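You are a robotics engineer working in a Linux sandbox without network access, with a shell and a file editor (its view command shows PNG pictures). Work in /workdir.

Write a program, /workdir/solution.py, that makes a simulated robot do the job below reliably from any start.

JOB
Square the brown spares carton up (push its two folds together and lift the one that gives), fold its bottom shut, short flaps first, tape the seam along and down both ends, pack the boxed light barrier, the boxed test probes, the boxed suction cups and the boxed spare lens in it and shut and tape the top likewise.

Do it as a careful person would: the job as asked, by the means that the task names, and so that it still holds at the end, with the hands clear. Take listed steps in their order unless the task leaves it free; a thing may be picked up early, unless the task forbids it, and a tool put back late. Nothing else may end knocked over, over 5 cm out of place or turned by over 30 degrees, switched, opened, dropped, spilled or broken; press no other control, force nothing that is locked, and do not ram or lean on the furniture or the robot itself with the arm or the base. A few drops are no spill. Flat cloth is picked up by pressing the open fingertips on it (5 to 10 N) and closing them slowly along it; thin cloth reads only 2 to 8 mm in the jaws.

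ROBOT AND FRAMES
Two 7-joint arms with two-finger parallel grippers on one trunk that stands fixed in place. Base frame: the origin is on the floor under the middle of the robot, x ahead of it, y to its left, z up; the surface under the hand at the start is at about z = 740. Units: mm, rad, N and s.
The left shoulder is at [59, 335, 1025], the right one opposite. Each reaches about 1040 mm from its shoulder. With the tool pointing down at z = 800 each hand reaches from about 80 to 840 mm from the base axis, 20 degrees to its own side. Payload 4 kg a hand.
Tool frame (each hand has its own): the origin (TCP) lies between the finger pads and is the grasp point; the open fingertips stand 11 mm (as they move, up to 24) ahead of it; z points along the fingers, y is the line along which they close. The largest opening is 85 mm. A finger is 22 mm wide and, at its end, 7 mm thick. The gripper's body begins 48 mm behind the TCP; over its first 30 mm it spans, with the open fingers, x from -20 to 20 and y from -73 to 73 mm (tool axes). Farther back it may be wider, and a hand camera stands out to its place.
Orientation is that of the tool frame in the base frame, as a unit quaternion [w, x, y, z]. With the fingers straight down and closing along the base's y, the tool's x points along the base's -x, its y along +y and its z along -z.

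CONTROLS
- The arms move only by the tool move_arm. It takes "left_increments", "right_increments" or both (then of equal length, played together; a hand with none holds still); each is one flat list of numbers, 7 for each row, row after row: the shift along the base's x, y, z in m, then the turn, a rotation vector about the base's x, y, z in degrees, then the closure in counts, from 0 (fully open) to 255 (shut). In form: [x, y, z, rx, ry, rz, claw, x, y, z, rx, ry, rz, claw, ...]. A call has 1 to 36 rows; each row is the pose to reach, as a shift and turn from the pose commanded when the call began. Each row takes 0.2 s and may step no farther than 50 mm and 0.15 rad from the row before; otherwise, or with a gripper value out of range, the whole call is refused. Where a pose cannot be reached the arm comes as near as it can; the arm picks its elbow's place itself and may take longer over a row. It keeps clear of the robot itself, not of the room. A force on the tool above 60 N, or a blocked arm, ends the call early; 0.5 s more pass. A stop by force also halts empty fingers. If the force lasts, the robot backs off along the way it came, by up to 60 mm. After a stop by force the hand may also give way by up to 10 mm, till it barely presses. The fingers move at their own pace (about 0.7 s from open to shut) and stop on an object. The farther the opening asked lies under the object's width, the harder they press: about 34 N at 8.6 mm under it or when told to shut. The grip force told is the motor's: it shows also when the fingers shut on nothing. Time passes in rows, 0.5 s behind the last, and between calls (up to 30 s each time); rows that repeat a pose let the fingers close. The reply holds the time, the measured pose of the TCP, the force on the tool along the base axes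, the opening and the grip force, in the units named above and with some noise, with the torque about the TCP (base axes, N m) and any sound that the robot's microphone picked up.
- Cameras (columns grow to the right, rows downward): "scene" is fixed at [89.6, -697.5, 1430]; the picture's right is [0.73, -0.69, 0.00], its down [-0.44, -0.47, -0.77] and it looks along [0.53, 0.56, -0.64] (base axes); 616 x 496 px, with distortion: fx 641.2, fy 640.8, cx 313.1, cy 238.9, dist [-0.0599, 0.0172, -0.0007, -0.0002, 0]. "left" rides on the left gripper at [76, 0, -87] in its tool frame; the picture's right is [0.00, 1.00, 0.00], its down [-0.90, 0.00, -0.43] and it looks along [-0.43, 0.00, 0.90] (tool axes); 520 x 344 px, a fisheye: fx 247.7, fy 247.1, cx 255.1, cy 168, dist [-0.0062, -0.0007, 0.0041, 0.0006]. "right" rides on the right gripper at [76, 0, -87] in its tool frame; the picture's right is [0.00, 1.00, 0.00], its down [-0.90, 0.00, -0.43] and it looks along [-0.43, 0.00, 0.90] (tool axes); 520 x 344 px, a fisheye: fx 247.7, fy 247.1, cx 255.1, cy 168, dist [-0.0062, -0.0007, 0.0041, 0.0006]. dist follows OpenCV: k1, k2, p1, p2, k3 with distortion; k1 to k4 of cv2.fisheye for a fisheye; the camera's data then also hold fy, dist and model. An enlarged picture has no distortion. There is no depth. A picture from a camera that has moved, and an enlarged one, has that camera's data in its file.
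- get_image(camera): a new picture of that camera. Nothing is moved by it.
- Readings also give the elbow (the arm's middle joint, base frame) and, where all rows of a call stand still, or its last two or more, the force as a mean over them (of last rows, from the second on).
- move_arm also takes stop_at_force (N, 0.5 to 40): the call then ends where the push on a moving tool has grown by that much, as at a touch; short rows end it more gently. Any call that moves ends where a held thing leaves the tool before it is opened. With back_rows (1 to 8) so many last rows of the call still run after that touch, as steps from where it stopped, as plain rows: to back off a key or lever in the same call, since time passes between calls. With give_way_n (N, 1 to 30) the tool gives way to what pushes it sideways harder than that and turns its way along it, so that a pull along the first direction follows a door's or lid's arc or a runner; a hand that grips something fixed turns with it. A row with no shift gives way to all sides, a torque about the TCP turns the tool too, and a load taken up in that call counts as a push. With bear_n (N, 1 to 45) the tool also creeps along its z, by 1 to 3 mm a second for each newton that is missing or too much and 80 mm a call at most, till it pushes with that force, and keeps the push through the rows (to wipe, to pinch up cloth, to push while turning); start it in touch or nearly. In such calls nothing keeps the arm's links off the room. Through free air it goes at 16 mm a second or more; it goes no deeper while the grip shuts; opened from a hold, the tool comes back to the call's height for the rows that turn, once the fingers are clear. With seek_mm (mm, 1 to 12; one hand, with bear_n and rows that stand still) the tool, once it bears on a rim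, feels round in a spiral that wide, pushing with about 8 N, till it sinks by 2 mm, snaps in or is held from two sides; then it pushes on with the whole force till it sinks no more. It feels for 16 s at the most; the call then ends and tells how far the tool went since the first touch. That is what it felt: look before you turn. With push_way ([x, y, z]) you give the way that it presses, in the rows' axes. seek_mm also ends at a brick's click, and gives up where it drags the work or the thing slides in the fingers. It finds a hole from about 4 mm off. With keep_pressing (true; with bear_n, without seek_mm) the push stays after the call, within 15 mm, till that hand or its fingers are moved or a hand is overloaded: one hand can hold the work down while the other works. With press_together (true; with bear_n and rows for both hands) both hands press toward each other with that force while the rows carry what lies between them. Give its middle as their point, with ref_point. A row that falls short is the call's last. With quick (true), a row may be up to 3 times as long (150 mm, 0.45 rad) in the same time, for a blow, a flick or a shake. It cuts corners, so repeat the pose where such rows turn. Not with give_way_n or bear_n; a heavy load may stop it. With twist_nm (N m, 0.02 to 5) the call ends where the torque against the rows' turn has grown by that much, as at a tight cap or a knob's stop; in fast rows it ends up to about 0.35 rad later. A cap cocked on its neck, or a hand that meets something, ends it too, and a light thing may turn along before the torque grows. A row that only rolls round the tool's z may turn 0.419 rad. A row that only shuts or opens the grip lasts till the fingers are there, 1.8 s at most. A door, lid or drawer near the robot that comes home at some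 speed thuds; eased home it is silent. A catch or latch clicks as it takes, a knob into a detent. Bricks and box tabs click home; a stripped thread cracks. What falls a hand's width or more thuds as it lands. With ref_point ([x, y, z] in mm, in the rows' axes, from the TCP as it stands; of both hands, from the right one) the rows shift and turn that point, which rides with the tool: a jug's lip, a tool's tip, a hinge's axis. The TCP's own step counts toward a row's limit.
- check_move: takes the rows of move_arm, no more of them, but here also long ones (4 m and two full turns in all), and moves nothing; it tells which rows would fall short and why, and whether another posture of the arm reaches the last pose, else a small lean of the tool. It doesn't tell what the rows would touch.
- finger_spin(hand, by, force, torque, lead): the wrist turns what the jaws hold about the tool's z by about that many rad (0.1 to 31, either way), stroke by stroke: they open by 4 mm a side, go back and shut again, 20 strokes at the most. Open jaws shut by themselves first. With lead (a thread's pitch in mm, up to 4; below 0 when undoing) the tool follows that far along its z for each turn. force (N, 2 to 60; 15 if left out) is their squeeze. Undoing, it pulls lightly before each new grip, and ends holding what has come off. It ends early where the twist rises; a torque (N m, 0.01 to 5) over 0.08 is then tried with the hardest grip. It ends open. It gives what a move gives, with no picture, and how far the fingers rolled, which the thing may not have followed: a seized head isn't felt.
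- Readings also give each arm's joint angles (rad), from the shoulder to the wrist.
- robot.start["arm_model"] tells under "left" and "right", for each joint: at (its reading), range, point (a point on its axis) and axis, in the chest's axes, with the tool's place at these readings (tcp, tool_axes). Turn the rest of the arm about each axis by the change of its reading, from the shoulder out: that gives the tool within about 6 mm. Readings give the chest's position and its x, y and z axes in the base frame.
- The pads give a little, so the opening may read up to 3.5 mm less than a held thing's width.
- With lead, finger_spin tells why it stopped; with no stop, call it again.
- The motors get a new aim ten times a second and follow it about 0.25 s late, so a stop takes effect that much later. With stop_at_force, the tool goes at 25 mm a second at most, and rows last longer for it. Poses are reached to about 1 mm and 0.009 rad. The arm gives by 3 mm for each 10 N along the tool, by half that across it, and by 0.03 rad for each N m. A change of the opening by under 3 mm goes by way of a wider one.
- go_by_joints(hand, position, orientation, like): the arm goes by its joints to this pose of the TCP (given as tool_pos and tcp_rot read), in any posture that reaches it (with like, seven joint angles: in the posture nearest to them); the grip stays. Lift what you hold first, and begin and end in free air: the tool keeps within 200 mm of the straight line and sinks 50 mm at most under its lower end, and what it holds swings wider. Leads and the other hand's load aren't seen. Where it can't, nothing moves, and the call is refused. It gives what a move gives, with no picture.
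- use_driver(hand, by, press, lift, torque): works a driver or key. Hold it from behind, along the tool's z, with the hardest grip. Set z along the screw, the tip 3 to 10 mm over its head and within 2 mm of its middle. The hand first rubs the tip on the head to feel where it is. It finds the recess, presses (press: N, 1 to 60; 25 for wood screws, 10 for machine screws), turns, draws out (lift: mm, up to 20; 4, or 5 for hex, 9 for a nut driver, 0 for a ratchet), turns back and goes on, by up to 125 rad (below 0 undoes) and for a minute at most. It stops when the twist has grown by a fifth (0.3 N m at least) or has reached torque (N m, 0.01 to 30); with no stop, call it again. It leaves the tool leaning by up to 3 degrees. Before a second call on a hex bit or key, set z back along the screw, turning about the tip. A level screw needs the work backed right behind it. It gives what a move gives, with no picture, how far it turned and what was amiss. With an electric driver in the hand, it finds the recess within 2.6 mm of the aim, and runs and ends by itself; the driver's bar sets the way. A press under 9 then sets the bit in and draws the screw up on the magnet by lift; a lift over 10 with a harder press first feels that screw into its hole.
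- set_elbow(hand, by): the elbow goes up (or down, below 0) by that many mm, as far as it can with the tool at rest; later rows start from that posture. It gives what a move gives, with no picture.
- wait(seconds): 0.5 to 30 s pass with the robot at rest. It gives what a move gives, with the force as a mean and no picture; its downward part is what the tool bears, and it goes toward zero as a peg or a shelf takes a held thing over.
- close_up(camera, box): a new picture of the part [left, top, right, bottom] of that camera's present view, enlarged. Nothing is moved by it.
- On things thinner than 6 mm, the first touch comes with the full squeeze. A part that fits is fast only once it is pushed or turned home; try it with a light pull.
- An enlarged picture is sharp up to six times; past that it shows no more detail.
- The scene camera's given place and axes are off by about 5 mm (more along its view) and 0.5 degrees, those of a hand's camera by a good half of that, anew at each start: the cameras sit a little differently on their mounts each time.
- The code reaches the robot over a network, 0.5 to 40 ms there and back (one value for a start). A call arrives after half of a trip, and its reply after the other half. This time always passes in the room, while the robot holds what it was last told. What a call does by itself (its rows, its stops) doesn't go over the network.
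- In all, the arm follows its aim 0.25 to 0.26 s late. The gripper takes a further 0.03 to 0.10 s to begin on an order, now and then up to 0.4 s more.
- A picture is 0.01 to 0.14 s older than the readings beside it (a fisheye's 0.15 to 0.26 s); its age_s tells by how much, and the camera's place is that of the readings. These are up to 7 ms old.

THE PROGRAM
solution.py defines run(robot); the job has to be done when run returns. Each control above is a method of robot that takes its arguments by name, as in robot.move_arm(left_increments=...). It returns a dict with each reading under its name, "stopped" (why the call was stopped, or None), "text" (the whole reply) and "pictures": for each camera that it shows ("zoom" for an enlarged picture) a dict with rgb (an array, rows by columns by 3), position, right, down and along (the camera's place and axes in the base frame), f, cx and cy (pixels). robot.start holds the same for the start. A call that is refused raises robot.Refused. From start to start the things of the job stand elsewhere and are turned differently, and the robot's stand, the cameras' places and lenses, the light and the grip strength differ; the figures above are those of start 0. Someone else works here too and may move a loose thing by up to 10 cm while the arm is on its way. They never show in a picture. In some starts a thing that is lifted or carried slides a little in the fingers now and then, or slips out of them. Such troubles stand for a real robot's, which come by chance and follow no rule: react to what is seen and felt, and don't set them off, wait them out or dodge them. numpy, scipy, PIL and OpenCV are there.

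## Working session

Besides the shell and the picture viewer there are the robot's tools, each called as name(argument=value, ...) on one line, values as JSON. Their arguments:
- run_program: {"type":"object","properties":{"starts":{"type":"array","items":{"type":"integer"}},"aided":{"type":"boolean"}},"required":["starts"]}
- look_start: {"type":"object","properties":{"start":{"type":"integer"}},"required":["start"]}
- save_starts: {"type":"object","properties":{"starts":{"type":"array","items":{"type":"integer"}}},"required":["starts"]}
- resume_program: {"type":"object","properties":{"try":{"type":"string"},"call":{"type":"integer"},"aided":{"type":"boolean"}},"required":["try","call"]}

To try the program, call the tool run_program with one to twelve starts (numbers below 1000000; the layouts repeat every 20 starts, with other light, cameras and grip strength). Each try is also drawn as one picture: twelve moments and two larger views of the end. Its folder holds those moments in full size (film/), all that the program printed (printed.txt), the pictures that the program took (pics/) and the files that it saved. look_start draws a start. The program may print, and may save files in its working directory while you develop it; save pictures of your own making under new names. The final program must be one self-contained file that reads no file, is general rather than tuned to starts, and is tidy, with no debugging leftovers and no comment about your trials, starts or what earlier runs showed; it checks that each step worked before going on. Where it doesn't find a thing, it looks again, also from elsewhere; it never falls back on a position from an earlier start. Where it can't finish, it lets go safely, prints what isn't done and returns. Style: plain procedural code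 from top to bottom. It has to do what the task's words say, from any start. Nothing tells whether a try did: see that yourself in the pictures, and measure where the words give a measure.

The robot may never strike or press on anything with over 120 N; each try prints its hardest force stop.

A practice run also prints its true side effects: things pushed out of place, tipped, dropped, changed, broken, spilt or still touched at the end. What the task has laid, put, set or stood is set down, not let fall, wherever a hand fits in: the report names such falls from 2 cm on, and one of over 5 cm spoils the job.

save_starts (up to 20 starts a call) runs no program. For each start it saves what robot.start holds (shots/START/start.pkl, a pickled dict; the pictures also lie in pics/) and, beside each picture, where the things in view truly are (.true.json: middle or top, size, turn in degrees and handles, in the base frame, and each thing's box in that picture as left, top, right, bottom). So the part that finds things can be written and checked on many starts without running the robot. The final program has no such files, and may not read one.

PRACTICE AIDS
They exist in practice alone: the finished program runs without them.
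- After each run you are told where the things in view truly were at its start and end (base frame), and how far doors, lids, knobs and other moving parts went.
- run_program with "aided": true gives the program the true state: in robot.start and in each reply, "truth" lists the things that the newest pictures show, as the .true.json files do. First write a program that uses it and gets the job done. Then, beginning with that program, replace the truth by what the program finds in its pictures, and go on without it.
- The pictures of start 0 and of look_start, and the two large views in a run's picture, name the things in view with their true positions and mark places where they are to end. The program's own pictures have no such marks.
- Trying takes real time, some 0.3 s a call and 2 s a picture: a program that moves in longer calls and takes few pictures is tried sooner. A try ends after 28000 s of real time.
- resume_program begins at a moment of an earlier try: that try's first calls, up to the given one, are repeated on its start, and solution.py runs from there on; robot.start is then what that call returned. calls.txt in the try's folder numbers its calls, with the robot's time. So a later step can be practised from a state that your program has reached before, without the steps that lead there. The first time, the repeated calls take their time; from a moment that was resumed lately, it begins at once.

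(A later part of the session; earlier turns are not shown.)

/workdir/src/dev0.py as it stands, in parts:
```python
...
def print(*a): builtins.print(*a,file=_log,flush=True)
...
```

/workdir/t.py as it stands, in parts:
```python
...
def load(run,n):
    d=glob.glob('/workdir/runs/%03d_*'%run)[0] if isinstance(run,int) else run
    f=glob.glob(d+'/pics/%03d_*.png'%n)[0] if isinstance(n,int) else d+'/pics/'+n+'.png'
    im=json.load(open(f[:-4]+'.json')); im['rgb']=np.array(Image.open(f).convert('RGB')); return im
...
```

View /workdir/v/a.png

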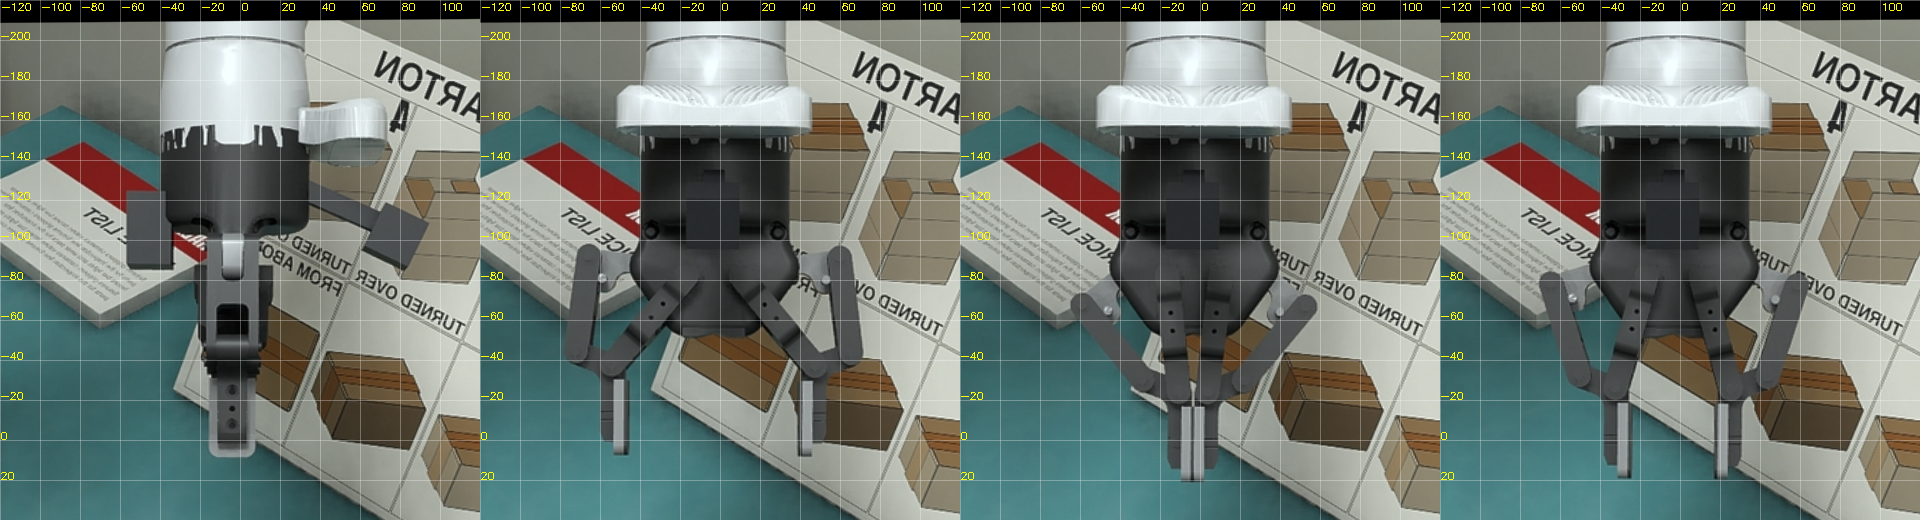

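```bash
cd /workdir; ls; ls src runs; cat src/dev0.py
```

```text
__pycache__
mk.sh
mont.py
pics
res.sh
runs
shots
solution.py
src
start0
t.py
v
runs:
002_start1
003_start0
004_start0
005_start4
006_start4
007_start4
008_start4
009_start4
010_start16
011_start4
012_start4
013_start5

src:
cam.py
dev0.py
e1.py
e2.py
e3.py
e4.py
e5.py
e6.py
e7.py
e8.py
e9.py
kin.py
import numpy as np, pickle
from scipy.spatial.transform import Rotation as Rot
np.set_printoptions(precision=1, suppress=True, linewidth=200)
A = lambda *a: np.array(a, float)
def unit(v): v=np.asarray(v,float); return v/np.linalg.norm(v)
def quat2R(q): return Rot.from_quat([q[1],q[2],q[3],q[0]]).as_matrix()
def R2quat(R):
    q=Rot.from_matrix(R).as_quat(); return [float(q[3]),float(q[0]),float(q[1]),float(q[2])]
def rot(axis,deg): return Rot.from_rotvec(unit(axis)*np.radians(deg)).as_matrix()
def frame(z,y):
    z=unit(z); y=np.asarray(y,float); y=unit(y-z*(y@z)); return np.c_[np.cross(y,z),y,z]
def frame_x(z,x):
    z=unit(z); x=np.asarray(x,float); x=unit(x-z*(x@z)); return np.c_[x,np.cross(z,x),z]
DOWN=frame([0,0,-1],[0,1,0])
X,Y,Z=np.eye(3)
class S: pass
import builtins,time
_log=open('log.txt','w')
def print(*a): builtins.print(*a,file=_log,flush=True)
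def tr(name):
    for t in S.truth or []:
        if t['name']==name or t['name']=='brown spares carton '+name: return t
def state(tag,cam='scene',box=None):
    pic(cam,box); c=tr('brown spares carton') or {}
    ab=lambda n:''.join(w[0] for w in n[20:].replace(' flap','').split())
    print(tag,'t',S.r['clock'],c.get('centre'),c.get('yaw'),c.get('tilt'),' '.join(sorted('%s=%g'%(ab(t['name']),t['now']) for t in S.truth or [] if 'now' in t)),'FL',force('left'),'FR',force('right'))

class Counted:
    def __init__(s,r): s.r=r; s.Refused=r.Refused
    def __getattr__(s,k):
        def f(**kw):
            S.n+=1
            return getattr(s.r,k)(**kw)
        return f
def mark(name,**extra):
    print('MARK',name,'call',S.n)
    pickle.dump(dict(n=S.n,cmd=S.cmd,claw=S.claw,r={k:v for k,v in S.r.items() if k!='pictures'},extra=extra),open(name+'.pkl','wb'))
def resume(robot,run,name):
    import glob
    d=pickle.load(open(glob.glob('/workdir/runs/%03d_*'%run)[0]+'/'+name+'.pkl','rb'))
    S.robot=Counted(robot); S.n=d['n']; S.cmd=d['cmd']; S.claw=d['claw']; S.r=d['r']
    return d['extra']
def init(robot):
    S.robot=Counted(robot); S.n=0; S.r=robot.start; S.cmd={}; S.claw={}
    for h in ('left','right'):
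        S.cmd[h]=(np.array(S.r[h+'_tool_pos']),quat2R(S.r[h+'_tcp_rot']))
        w=S.r[h+'_grip_width']
        S.claw[h]=255 if S.r[h+'_gripper_force']>5 else int(np.clip(round((85-w)*3),0,255))
def pose(h): return np.array(S.r[h+'_tool_pos']),quat2R(S.r[h+'_tcp_rot'])
def force(h): return np.array(S.r[h+'_wrist_force'])
def show(tag=''):
    r=S.r
    print(tag,'t',r.get('clock'),'stopped',r['stopped'])
    for h in ('left','right'):
        print('  ',h,r[h+'_tool_pos'],'F',r[h+'_wrist_force'],'M',r[h+'_moment'],'w',r[h+'_grip_width'],r[h+'_gripper_force'],'q',r[h+'_joint angles'])
    for l in r['text'].split('\n'):
        k=l.split(':')[0]
        if not (k.startswith(('left_','right_','chest','clock')) or 'joints allow' in k): print('   >',l)
def interp(a,b,step=45,rstep=0.14,n=None):
    rv=Rot.from_matrix(b[1]@a[1].T).as_rotvec()
    if n is None: n=int(max(1,np.ceil(np.linalg.norm(b[0]-a[0])/step),np.ceil(np.linalg.norm(rv)/rstep)))
    return [(a[0]+(b[0]-a[0])*k/n,Rot.from_rotvec(rv*k/n).as_matrix()@a[1]) for k in range(1,n+1)]
def play(paths,claws=None,**kw):
    "paths: hand -> list of (p,R) or (p,R,claw)"
    n=max(len(p) for p in paths.values())
    paths={h:list(p)+[p[-1]]*(n-len(p)) for h,p in paths.items()}
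    for i in range(0,n,36):
        args={}
        for h,p in paths.items():
            p0,R0=S.cmd[h]; rows=[]
            for w in p[i:i+36]:
                if len(w)>2: S.claw[h]=int(w[2])
                rows+=[*((w[0]-p0)/1000),*np.degrees(Rot.from_matrix(w[1]@R0.T).as_rotvec()),S.claw[h]]
            args[h+'_increments']=[float(v) for v in rows]
        S.r=S.robot.move_arm(**args,**kw)
        for h,p in paths.items():
            w=p[min(i+36,n)-1]; S.cmd[h]=(np.array(w[0],float),w[1])
            if S.r['stopped'] or kw.get('bear_n') or kw.get('give_way_n'):
                S.cmd[h]=pose(h)
        if S.r['stopped'] and 'held thing left' in S.r['stopped'] and getattr(S,'loose',True):
            k=i+int(S.r['stopped'].split('row ')[1].split()[0].rstrip(':'))-1; print('  (left the tool)',S.r['clock'])
            rest={}
            for h,p in paths.items(): rest[h]=interp(S.cmd[h],p[k])+list(p[k+1:])
            m=max(len(p) for p in rest.values())
            return play({h:[p[0]]*(m-len(p))+p for h,p in rest.items()},**kw)
        if S.r['stopped']:
            if 'as much as was asked' not in S.r['stopped']: show('STOP')
            break
        for l in S.r['text'].split('\n'):
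            if 'out of reach' in l or 'short' in l: print('   !',l)
    return S.r
def go(h,p=None,R=None,claw=None,step=45,rstep=0.14,**kw):
    a=S.cmd[h]; b=(a[0] if p is None else np.array(p,float),a[1] if R is None else R)
    if claw is not None: S.claw[h]=claw
    return play({h:interp(a,b,step,rstep)},**kw)
def go2(l,r,step=45,rstep=0.14,**kw):
    n=max(len(interp(S.cmd['left'],l,step,rstep)),len(interp(S.cmd['right'],r,step,rstep)))
    return play({'left':interp(S.cmd['left'],l,n=n),'right':interp(S.cmd['right'],r,n=n)},**kw)
def grip(h,claw,**kw):
    S.claw[h]=claw
    return play({h:[S.cmd[h]]},**kw)
def joints(h,p,R,like=None):
    kw={} if like is None else {'like':[float(v) for v in like]}
    S.r=S.robot.go_by_joints(hand=h,position=[float(v) for v in p],orientation=R2quat(R),**kw)
    S.cmd[h]=(np.array(p,float),R)
    return S.r
CAMP=A(76,0,-87); CAMR=np.c_[A(0,1,0),A(-.9022,0,-.4313),A(-.4313,0,.9022)]
def campose(eye,at,right):
    al=unit(np.array(at,float)-eye); right=np.array(right,float); rt=unit(right-al*(right@al))
    R=np.c_[rt,np.cross(al,rt),al]@CAMR.T
    return np.array(eye,float)-R@CAMP,R
def pic(cam,box=None):
    r=S.robot.get_image(camera=cam) if box is None else S.robot.close_up(camera=cam,box=[int(np.clip(v,0,m)) for v,m in zip(box,(616,496)*2 if cam=='scene' else (520,344)*2)])
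    S.truth=r.get('truth')
    return list(r['pictures'].values())[0]
def truth(*keys):
    for t in S.truth or []:
        if any(k in t['name'] for k in keys): print('    T',{k:v for k,v in t.items() if k not in('moves','shut_open')})

def spin(h,R,p=None):
    "turn to R, choosing the way round joint 7 that stays inside its range"
    p0,R0=S.cmd[h]; p=p0 if p is None else np.array(p,float); q=Q(h); sg=1 if h=='left' else -1
    z0,z1=R0[:,2],R[:,2]; ax=np.cross(z0,z1); ang=np.arctan2(np.linalg.norm(ax),z0@z1)
    Rs=R0 if ang<1e-6 else rodr(unit(ax),ang)@R0
    for w in interp((p0,R0),(p,Rs)):
        q7=q[6]; q[6]=0; q,_=ik(h,q,w[0],w[1]@rodr(Z,-sg*q7)); q[6]+=q7
    d=np.arctan2(R[:,0]@Rs[:,1],R[:,0]@Rs[:,0])
    d=sg*((q[6]+sg*d+np.pi)%(2*np.pi)-np.pi-q[6])
    if abs(d)>0.3:
        n=int(np.ceil(abs(d)/0.4)); play({h:[(p0,R0@rodr(Z,d*k/n)) for k in range(1,n+1)]})
    return go(h,p,R)
```

```bash
cd /workdir; cat src/kin.py src/cam.py; cat src/e8.py; cat mk.sh res.sh t.py mont.py
```

```text
JP=A([60,330,896.5],[60,335.4,1024.9],[60,341.8,1235.3],[60,335.4,1445.6],[60,329,1654.1],[60,328.9,1760],[60,328.7,1927.4])
JA=A([0,0,-1],[0,1,0],[0,0,1],[0,1,0],[0,0,1],[0,1,0],[0,0,1])
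QLO=A(-3.054,-2.199,-3.054,0.035,-3.054,-2.042,-3.054); QHI=A(3.054,2.199,3.054,2.531,3.054,2.042,3.054)
def rodr(a,t):
    K=np.array([[0,-a[2],a[1]],[a[2],0,-a[0]],[-a[1],a[0],0]]); return np.eye(3)+np.sin(t)*K+(1-np.cos(t))*K@K
def fk(h,q):
    m=A(1,1,1) if h=='left' else A(1,-1,1)
    R=np.eye(3); t=np.zeros(3); P=[];W=[]
    for j in range(7):
        p=JP[j]*m; a=JA[j]*(A(1,1,1) if h=='left' else A(-1,1,-1))
        P.append(R@p+t); W.append(R@a)
        Rj=rodr(a,q[j]); t=t+R@(p-Rj@p); R=R@Rj
    return R@(A(60,328.7,2069.5)*m)+t,R@np.diag([-1.,-1,1]),np.array(P),np.array(W)
def logR(R): return Rot.from_matrix(R).as_rotvec()
def ik(h,q,p,R,it=60,mid=0.0):
    q=np.array(q,float)
    for i in range(it):
        p0,R0,P,W=fk(h,q)
        e=np.r_[(p-p0)/300,logR(R@R0.T)]
        J=np.r_[np.cross(W,p0-P).T/300,W.T]
        Jp=J.T@np.linalg.inv(J@J.T+1e-3*np.eye(6))
        dq=Jp@e
        if mid:
            g=-((2*q-QLO-QHI)/(QHI-QLO))**7; dq=dq+mid*(np.eye(7)-np.linalg.pinv(J)@J)@g
        elif np.abs(e).max()<1e-4: break
        q=np.clip(q+dq*min(1,0.3/max(1e-9,np.abs(dq).max())),QLO,QHI)
    p0,R0,P,W=fk(h,q)
    return q,np.linalg.norm(p-p0)+300*np.linalg.norm(logR(R@R0.T))
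def Q(h): return np.array(S.r[h+'_joint angles'])
def cost(h,q):
    p,R,P,W=fk(h,q)
    return np.sum(((2*q-QLO-QHI)/(QHI-QLO))**8)+max(0,1050-P[3][2])/100
def best_q(h,p,R,seed=None):
    sg=1
    out=[]
    seeds=[seed] if seed is not None else [A(a,0.7,b,1.5,0,0.9,c) for a,b in((0,0),(0.5,-.5),(-.5,-.8)) for c in(-2,0,2)]
    for s in seeds:
        q,e=ik(h,s,p,R,40,mid=0.3); q,e=ik(h,q,p,R)
        if e<1: out.append((cost(h,q)+0.02*np.abs(q-Q(h))[:6].sum(),q))
    return min(out,key=lambda t:t[0])[1] if out else None
def jgo(h,p,R,seed=None):
    q=best_q(h,np.array(p,float),R,seed)
    joints(h,p,R,q); print('jgo',h,np.round(q,2).tolist(),S.r[h+'_joint angles'],S.r['clock'])
import cv2
def project(im,P):
    P=np.asarray(P,float)-np.asarray(im['position'])
    x,y,z=P@np.asarray(im['right']),P@np.asarray(im['down']),P@np.asarray(im['along'])
    d=im.get('dist'); f=im['f']; fy=im.get('fy',f)
    if d is not None and im.get('model')=='fisheye':
        r=np.hypot(x,y)+1e-9; t=np.arctan2(r,z); t2=t*t
        s=t*(1+t2*(d[0]+t2*(d[1]+t2*(d[2]+t2*d[3]))))/r
        a,b=x*s,y*s; bad=t>1.25
    else:
        bad=z<1; z=np.where(bad,1,z); a,b=x/z,y/z
        if d is not None:
            r2=a*a+b*b; bad=bad|(r2>1.5); k=1+r2*(d[0]+r2*(d[1]+r2*d[4]))
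            a,b=a*k+2*d[2]*a*b+d[3]*(r2+2*a*a),b*k+d[2]*(r2+2*b*b)+2*d[3]*a*b
    return np.stack([np.where(bad,-999,f*a+im['cx']),np.where(bad,-999,fy*b+im['cy'])],-1)
def rays(im,px):
    px=np.asarray(px,float).reshape(-1,1,2); d=im.get('dist')
    K=np.array([[im['f'],0,im['cx']],[0,im.get('fy',im['f']),im['cy']],[0,0,1]])
    if d is not None and im.get('model')=='fisheye': n=cv2.fisheye.undistortPoints(px,K,np.array(d,float))
    else: n=cv2.undistortPoints(px,K,np.array(d if d is not None else [0,0,0,0,0],float))
    n=n.reshape(-1,2)
    v=n[:,:1]*np.asarray(im['right'])+n[:,1:]*np.asarray(im['down'])+np.asarray(im['along'])
    return v/np.linalg.norm(v,axis=1)[:,None]
def ortho(im,o,ex,ey,nx,ny):
    "pixel (col i,row j) shows the point o+i*ex+j*ey"
    i,j=np.meshgrid(np.arange(nx),np.arange(ny))
    uv=project(im,np.asarray(o,float)+i[...,None]*np.asarray(ex)+j[...,None]*np.asarray(ey)).astype(np.float32)
    return cv2.remap(im['rgb'],uv[...,0],uv[...,1],cv2.INTER_LINEAR)
def run(robot):
    init(robot)
    c=A(453,-171,740); a=np.radians(11); w=A(np.cos(a),np.sin(a),0); u=A(-np.sin(a),np.cos(a),0)
    RL=frame_x(-Z,u); RR=frame_x(-Z,-u)
    pl=c+u*120+Z*22; pr=c-u*260+Z*22
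    S.claw['left']=S.claw['right']=90
    spin('left',RL,pl+Z*120); spin('right',RR,pr+Z*120)
    go2((pl+Z*10,RL),(pr+Z*10,RR)); go2((pl,RL),(pr,RR))
    l0=c+u*111+Z*22; r0=c-u*251+Z*22
    go2((l0-u*23,RL),(r0+u*23,RR),step=6); state('push'); show(); mark('push')
    def at(th,pre):
        t=np.radians(th); d=np.sqrt(200**2+140**2+2*200*140*np.cos(t)); Aa=np.degrees(np.arcsin(140*np.sin(t)/d)); B=th-Aa
        tilt=np.clip(th-45,0,None)*0.75      # front wall slopes down to the right
        psi=np.radians(Aa-tilt); dv=-u*np.cos(psi)+Z*np.sin(psi)
        CL=c+u*(100-(340-d*np.cos(psi))/2*np.clip((th-45)/45,0,1))+Z*(4+200*np.sin(np.radians(tilt))+np.clip(th-45,0,20)*0.5); CR=CL+d*dv
        ll=max(0,th-tilt+30-90); lr=max(0,tilt+30-90, -np.degrees(psi)*0.5)
        Rl=rot(w,-ll)@RL; Rr=rot(w,lr)@RR
        return (CL+rot(w,-ll)@(u*11+Z*18)+dv*pre,Rl),(CR+rot(w,lr)@(-u*11+Z*13)-dv*pre,Rr)
    last=(2.6,23)
    for th,rel in ((6,23),(12,12),(25,5),(45,4),(90,4),(120,4),(140,4)):
        n=5 if th<50 else 10
        ps=[at(t,r) for t,r in zip(np.linspace(last[0],th,n)[1:],np.linspace(last[1],rel,n)[1:])]
        play({'left':[p[0] for p in ps],'right':[p[1] for p in ps]}); last=(th,rel)
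        if th>50: state('th %d'%th); mark('th%d'%th)
    for th in (110,90,80,70,60):
        ps=[at(t,1) for t in np.linspace(last[0],th,6)[1:]]
        play({'left':[p[0] for p in ps],'right':[p[1] for p in ps]}); last=(th,rel)
        state('back %d'%th)
#!/bin/bash
# usage: mk.sh file...   -> concatenates into solution.py
cd /workdir/src; cat "$@" > ../solution.py; python3 -m py_compile ../solution.py
#!/bin/bash
# usage: res.sh npics cols scale  : log and montage of the last run
cd /workdir; d=$(ls -d runs/* | tail -1); echo $d $(date +%T) $(tail -1 $d/calls.txt); cat $d/log.txt 2>/dev/null | cut -c1-${W:-260}; tail -n 8 $d/printed.txt
[ -n "$1" ] && ./mont.py v/a.png ${2:-3} ${3:-0.8} $(ls $d/pics/*.png | tail -$1)
true
# offline helpers
import os,json,glob
_cwd=os.getcwd(); os.chdir('/tmp')
for f in ('dev0','kin','cam'): exec(open(f'/workdir/src/{f}.py').read())
os.chdir(_cwd)
from builtins import print
from PIL import Image
def load(run,n):
    d=glob.glob('/workdir/runs/%03d_*'%run)[0] if isinstance(run,int) else run
    f=glob.glob(d+'/pics/%03d_*.png'%n)[0] if isinstance(n,int) else d+'/pics/'+n+'.png'
    im=json.load(open(f[:-4]+'.json')); im['rgb']=np.array(Image.open(f).convert('RGB')); return im
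def save(a,name='a'): Image.fromarray(a).save(f'/workdir/v/{name}.png')
def grid(a,x0,y0,sx,sy,step=20):
    a=a.copy(); H,W=a.shape[:2]
    for v in range(-1000,1500,step):
        i=int(round((v-x0)/sx)); j=int(round((v-y0)/sy))
        if 0<=i<W: a[:,i]=a[:,i]*0.7+np.array([255,255,255])*0.3; cv2.putText(a,str(v),(i+1,10),0,0.35,(255,255,0))
        if 0<=j<H: a[j]=a[j]*0.7+np.array([255,255,255])*0.3; cv2.putText(a,str(v),(0,j-1),0,0.35,(255,255,0))
    return a
#!/usr/bin/env python3
# usage: mont.py out cols scale files...
import sys,os
from PIL import Image, ImageDraw
out,cols,sc=sys.argv[1],int(sys.argv[2]),float(sys.argv[3]); fs=sys.argv[4:]
ims=[Image.open(f).convert('RGB') for f in fs]
ims=[i.resize((int(i.width*sc),int(i.height*sc)),Image.LANCZOS) for i in ims]
w=max(i.width for i in ims);h=max(i.height for i in ims)
W=Image.new('RGB',(w*cols,h*((len(ims)+cols-1)//cols)))
for k,i in enumerate(ims):
    ImageDraw.Draw(i).text((3,3),os.path.basename(fs[k])[:-4],fill=(255,255,0))
    W.paste(i,((k%cols)*w,(k//cols)*h))
W.save(out)
```

View /workdir/start0/pics/000_scene.png

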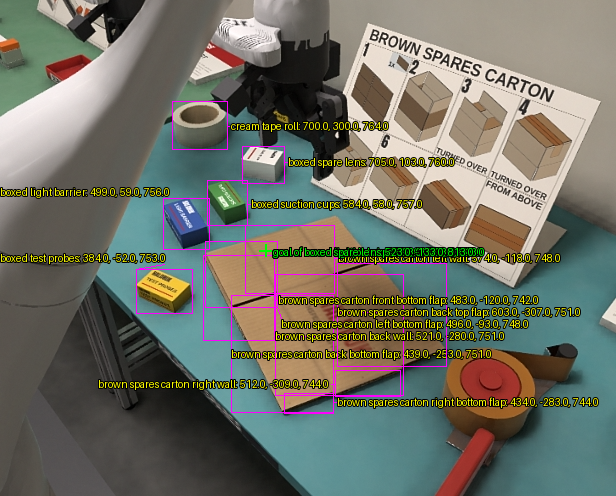

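```bash
cd /workdir; python3 - <<'E'
import json,glob
for f in ['shots/4/pics/000_scene.true.json']:
    d=json.load(open(f))
    for t in (d if isinstance(d,list) else d.get('things',d)): print(t)
E
ls v | head -50; ls runs/013_start5 runs/013_start5/pics; cat src/e9.py; cat runs/013_start5/calls.txt | head -30
```

```text
{'name': 'brown spares carton', 'centre': [453.0, -171.0, 742.0], 'size': [200.0, 101.0, 4.0], 'yaw': -79.0, 'tilt': 0, 'foot_top_z': [740.0, 743.0], 'box': [267, 264, 370, 315]}
{'name': 'boxed light barrier', 'centre': [315.0, 10.0, 756.0], 'size': [90.0, 46.0, 32.0], 'yaw': -53.0, 'tilt': 0, 'foot_top_z': [740.0, 772.0], 'box': [271, 332, 319, 399]}
{'name': 'brown spares carton inside', 'top': [409.0, -180.0, 813.0], 'size': [188.0, 128.0], 'yaw': -79.0}
{'name': 'boxed test probes', 'centre': [457.0, 158.0, 753.0], 'size': [70.0, 42.0, 26.0], 'yaw': 103.0, 'tilt': 0, 'foot_top_z': [740.0, 766.0], 'box': [133, 330, 183, 385]}
{'name': 'boxed suction cups', 'centre': [507.0, 37.0, 757.0], 'size': [80.0, 40.0, 34.0], 'yaw': -11.0, 'tilt': 0, 'foot_top_z': [740.0, 774.0], 'box': [185, 272, 229, 326]}
{'name': 'boxed spare lens', 'centre': [637.0, 83.0, 760.0], 'size': [48.0, 66.0, 40.0], 'yaw': -53.0, 'tilt': 0, 'foot_top_z': [740.0, 780.0], 'box': [128, 246, 167, 288]}
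{'name': 'brown spares carton back wall', 'centre': [479.0, -309.0, 751.0], 'moves': 'turns', 'axis': [-0.98, -0.19, 0.0], 'pivot': [498.0, -407.0, 749.0], 'now': 178.0, 'shut_open': [90.0, 0.0], 'box': [321, 189, 431, 264]}
{'name': 'brown spares carton back top flap', 'centre': [564.0, -292.0, 751.0], 'handles': [[591.0, -287.0, 751.0]], 'moves': 'turns', 'axis': [-0.19, 0.98, 0.0], 'pivot': [529.0, -299.0, 751.0], 'now': 0.0, 'shut_open': [90.0, 0.0], 'box': [292, 176, 385, 238]}
{'name': 'brown spares carton back bottom flap', 'centre': [394.0, -325.0, 751.0], 'handles': [[374.0, -362.0, 751.0]], 'moves': 'turns', 'axis': [0.19, -0.98, 0.0], 'pivot': [429.0, -318.0, 751.0], 'now': 0.0, 'shut_open': [90.0, 0.0], 'box': [369, 209, 464, 282]}
{'name': 'brown spares carton left wall', 'centre': [447.0, -142.0, 748.0], 'moves': 'turns', 'axis': [-0.98, -0.19, 0.0], 'pivot': [460.0, -210.0, 749.0], 'now': 2.0, 'shut_open': [90.0, 0.0], 'box': [269, 240, 367, 311]}
{'name': 'brown spares carton front top flap', 'centre': [537.0, -155.0, 742.0], 'handles': [[564.0, -150.0, 742.0]], 'moves': 'turns', 'axis': [0.19, -0.98, 0.0], 'pivot': [502.0, -162.0, 742.0], 'now': 0.0, 'shut_open': [90.0, 0.0], 'box': [238, 224, 322, 284]}
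{'name': 'brown spares carton left top flap', 'centre': [528.0, -126.0, 748.0], 'handles': [[555.0, -121.0, 748.0]], 'moves': 'turns', 'axis': [-0.19, 0.98, -0.03], 'pivot': [493.0, -133.0, 748.0], 'now': 0.0, 'shut_open': [90.0, 0.0], 'box': [240, 224, 322, 283]}
{'name': 'brown spares carton front bottom flap', 'centre': [368.0, -188.0, 742.0], 'handles': [[335.0, -161.0, 742.0]], 'moves': 'turns', 'axis': [-0.19, 0.98, 0.0], 'pivot': [403.0, -181.0, 742.0], 'now': 0.0, 'shut_open': [90.0, 0.0], 'box': [317, 264, 422, 335]}
{'name': 'brown spares carton left bottom flap', 'centre': [366.0, -157.0, 748.0], 'handles': [[343.0, -184.0, 749.0]], 'moves': 'turns', 'axis': [0.19, -0.98, 0.03], 'pivot': [401.0, -151.0, 748.0], 'now': 0.0, 'shut_open': [90.0, 0.0], 'box': [315, 264, 401, 332]}
{'name': 'leaflet', 'centre': [764.0, -337.0, 873.0], 'size': [420.0, 193.0, 265.0], 'yaw': -87.0, 'tilt': 0, 'foot_top_z': [740.0, 1005.0], 'box': [184, 8, 394, 218]}
{'name': 'cream tape roll', 'centre': [330.0, 260.0, 764.0], 'size': [108.0, 108.0, 48.0], 'yaw': -90.0, 'tilt': 0, 'foot_top_z': [740.0, 788.0], 'box': [93, 405, 178, 501]}
a.png
b.png
m0.png
m10.png
runs/013_start5:
calls.txt
film
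film.png
g0.pkl
g1.pkl
g2.pkl
g3.pkl
log.txt
pics
printed.txt
solution.py

runs/013_start5/pics:
000_left.json
000_left.png
000_right.json
000_right.png
000_scene.json
000_scene.png
006_zoom.json
006_zoom.png
010_zoom.json
010_zoom.png
014_zoom.json
014_zoom.png
017_zoom.json
017_zoom.png
def run(robot):
    init(robot)
    go('left',[400,350,1100])
    cam=robot.start['pictures']['scene']; e=np.array(cam['position']); al=np.array(cam['along']); rt=np.array(cam['right']); dn=np.array(cam['down'])
    p=A(420,-150,1020); v=unit(p-e); z=unit(-Z+v*v[2]); print(v,z)
    for k,(R,claw) in enumerate(((frame(z,v),0),(frame_x(z,-v),0),(frame_x(z,-v),255),(frame_x(z,-v),130))):
        spin('right',R,p); grip('right',claw); show()
        uv=project(cam,p-z*70); pic('scene',[*(uv-125),*(uv+125)]); mark('g%d'%k)
1 2.0 s move_arm
2 4.5 s move_arm
3 6.2 s move_arm
4 6.9 s move_arm
5 6.9 s close_up
6 8.7 s move_arm
7 9.4 s move_arm
8 10.1 s move_arm
9 10.1 s close_up
10 10.8 s move_arm
11 12.3 s move_arm
12 12.3 s close_up
13 13.1 s move_arm
14 14.2 s move_arm
15 14.2 s close_up
```

```bash
cd /workdir; for d in runs/*; do echo $d $(ls $d/pics/*.png | xargs -n1 basename | tr '\n' ' ') | cut -c1-400; done; cat src/e7.py src/e6.py | head -60
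```

```text
runs/002_start1 000_left.png 000_right.png 000_scene.png
runs/003_start0 000_left.png 000_right.png 000_scene.png 001_zoom.png 002_zoom.png 003_zoom.png 004_zoom.png 005_zoom.png 007_right.png 008_zoom.png 009_zoom.png
runs/004_start0 000_left.png 000_right.png 000_scene.png 003_right.png 004_zoom.png 005_zoom.png 006_zoom.png 007_zoom.png 008_zoom.png 012_right.png 013_zoom.png 015_right.png 016_zoom.png 019_right.png 020_zoom.png 025_right.png 026_zoom.png
runs/005_start4 000_left.png 000_right.png 000_scene.png 008_scene.png 009_zoom.png 012_scene.png 014_scene.png 016_scene.png 018_scene.png 020_scene.png 022_scene.png
runs/006_start4 000_left.png 000_right.png 000_scene.png 011_scene.png 013_zoom.png 015_zoom.png 017_zoom.png 019_zoom.png 021_zoom.png 023_zoom.png
runs/007_start4 000_left.png 000_right.png 000_scene.png 012_zoom.png 014_zoom.png 016_zoom.png 018_zoom.png 020_zoom.png 023_zoom.png 025_zoom.png 027_zoom.png 029_zoom.png
runs/008_start4 021_zoom.png 024_scene.png 026_scene.png 028_scene.png 030_scene.png 032_scene.png 035_scene.png
runs/009_start4 000_left.png 000_right.png 000_scene.png 008_scene.png 014_scene.png 016_scene.png 018_scene.png 020_scene.png
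runs/010_start16 000_left.png 000_right.png 000_scene.png 003_right.png 004_zoom.png 005_zoom.png 007_right.png 008_zoom.png 011_right.png 012_zoom.png
runs/011_start4 020_scene.png 026_scene.png 031_scene.png 034_scene.png 036_scene.png 038_scene.png 040_scene.png
runs/012_start4 000_left.png 000_right.png 000_scene.png 010_scene.png 018_scene.png 020_scene.png 022_scene.png 025_scene.png 027_scene.png 029_scene.png 031_scene.png 033_scene.png
runs/013_start5 000_left.png 000_right.png 000_scene.png 006_zoom.png 010_zoom.png 014_zoom.png 017_zoom.png
def run(robot):
    resume(robot,9,'th90')
    c=A(454,-177,740); a=np.radians(11); w=A(np.cos(a),np.sin(a),0); u=A(-np.sin(a),np.cos(a),0)
    RR=S.cmd['right'][1]
    # let it spring back, press on top with the right hand and shear it over
    go('right',S.cmd['right'][0]-u*100,step=15)
    go('right',S.cmd['right'][0]+Z*60)
    go('left',S.cmd['left'][0]+Z*10-u*8,frame_x(-Z,u))
    go('left',c+u*112+Z*23)
    state('rel')
    p=tr('left wall'); th=np.radians(p['now'])
    go('right',c-u*(30+140*np.cos(th))+Z*190,RR)
    go('right',c-u*(30+140*np.cos(th))+Z*100,stop_at_force=1.5); show()
    r0=S.cmd['right'][0]-Z*3; th0=np.arcsin((pose('right')[0][2]-20-746)/140); print(np.degrees(th0))
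    def at(t):
        t=np.radians(t); return r0+u*140*(np.cos(th0)-np.cos(t))+Z*140*(np.sin(t)-np.sin(th0)),RR
    play({'right':[at(t) for t in np.linspace(np.degrees(th0),70,8)]})
    state('70'); mark('70')
    go('left',S.cmd['left'][0]+u*30+Z*60); go('left',S.cmd['left'][0]+u*150+Z*150)
    state('70 alone')
    play({'right':[at(t) for t in np.linspace(70,140,15)]})
    state('140'); mark('140')
    go('right',S.cmd['right'][0]+Z*90,step=10)
    state('rel'); mark('rel')
    go('right',[400,-100,1100],rot(Z,-40)@RR); show(); p=pic('scene'); uv=project(p,pose('right')[0]+Z*70); pic('scene',[*(uv-100),*(uv+100)])
def run(robot):
    init(robot)
    g=A(439,-516,740)
    # right hand looks at the gun
    def look(h,eye,at,right,boxes):
        p,R=campose(A(*eye),A(*at),A(*right)); q=best_q(h,p,R); print(p,R[:,2],q)
        if q is None: return
        jgo(h,p,R); pic(h)
        for b in boxes: pic(h,b)
    B=[195,108,315,228]
    look('right',g+[130,10,230],g+[130,10,50],[0,1,0],[B,[150,0,360,210]])
    look('right',g+[60,170,170],g+[125,20,30],[-1,0.3,0],[B])
    look('right',g+[-60,-120,200],g+[30,-10,30],[0.9,-0.5,0],[[155,68,355,268]])
    # gripper seen from the other hand
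    jgo('right',[450,-200,1000],DOWN)
    look('left',[450,150,1080],[450,-200,1080],[-1,0,0],[[155,68,355,268]])
    go('right',None,rot(Z,90)@DOWN); pic('left',[155,68,355,268]); show()
    grip('right',255); pic('left',[155,68,355,268])
```

```bash
cd /workdir; ./mont.py v/a.png 3 1 runs/010_start16/pics/003_right.png runs/010_start16/pics/004_zoom.png runs/010_start16/pics/005_zoom.png runs/010_start16/pics/008_zoom.png runs/010_start16/pics/012_zoom.png runs/010_start16/pics/011_right.png
```

```text
(no output)
```

View /workdir/v/a.png

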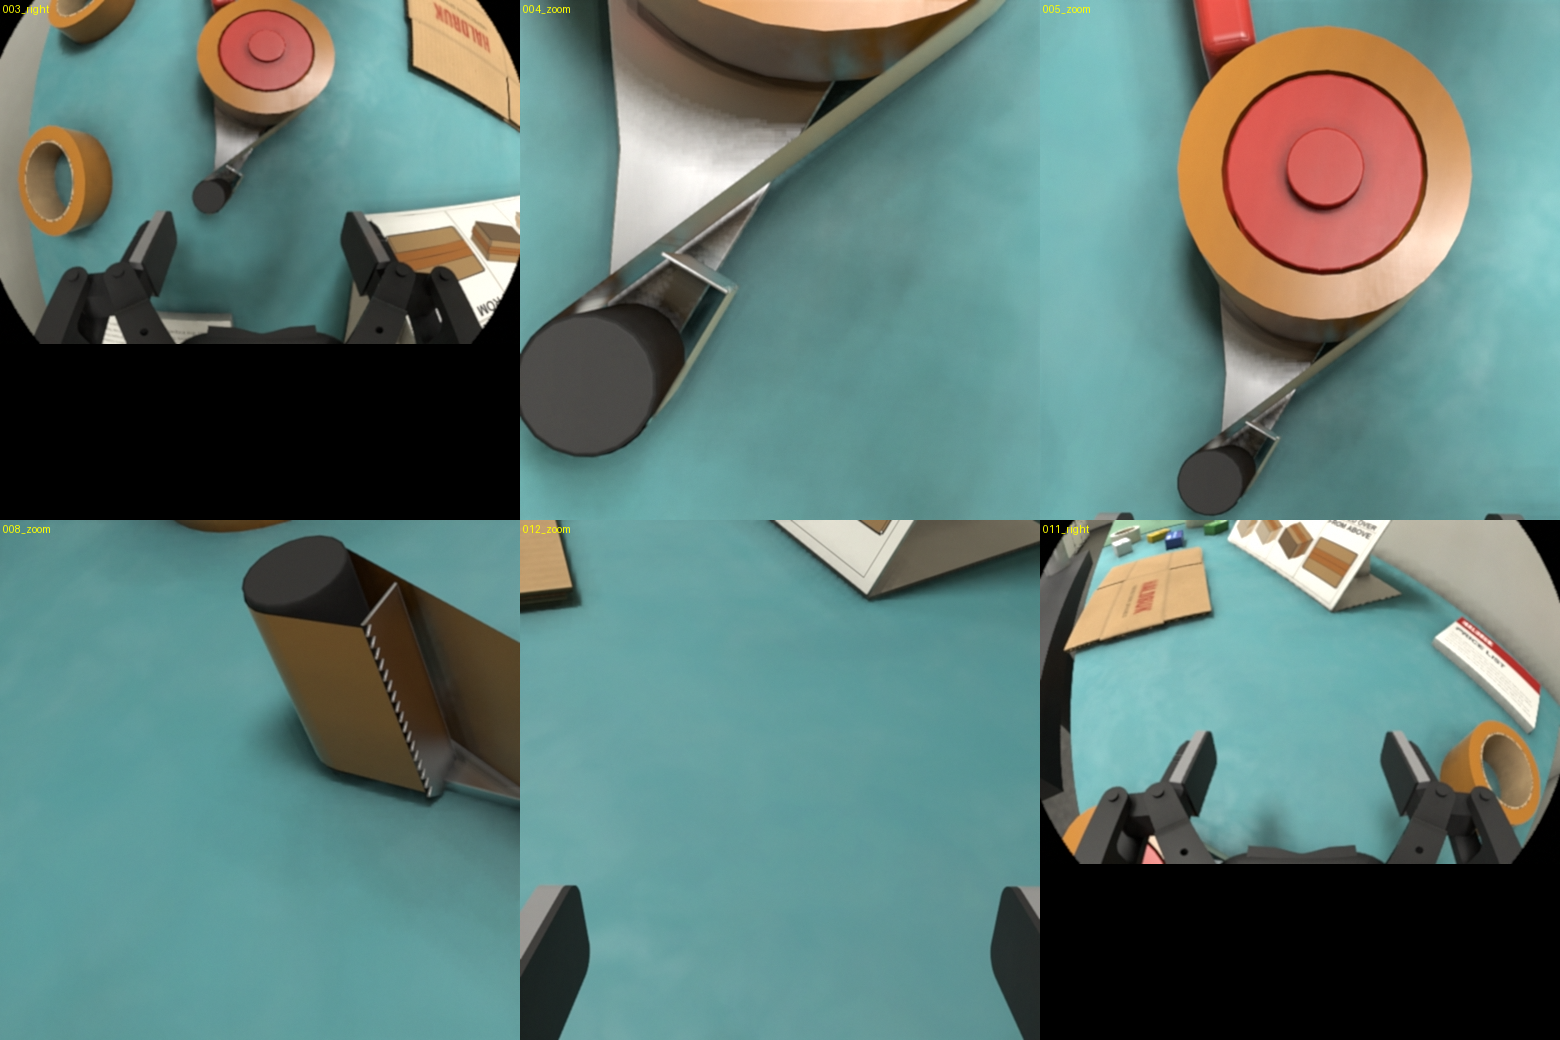

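```bash
cd /workdir; python3 - <<'E'
import json,glob,pickle
for s in (4,16,5):
    d=json.load(open(f'shots/{s}/pics/000_scene.json')); print(s,d['position'],d['along'])
    for f in glob.glob(f'shots/{s}/pics/*.true.json'):
        for t in json.load(open(f)):
            if 'gun' in t['name'] or 'leaf' in t['name']: print(t)
    st=pickle.load(open(f'shots/{s}/start.pkl','rb')); print({k:v for k,v in st.items() if 'joint' in k or 'pos' in k})
E
./mont.py v/a.png 2 1 shots/4/pics/000_scene.png shots/16/pics/000_scene.png
```

```text
4 [-152.4, 364.6, 1472.3] [0.5917, -0.4872, -0.6422]Traceback (most recent call last):
  File "<stdin>", line 6, in <module>
TypeError: string indices must be integers, not 'str'
```

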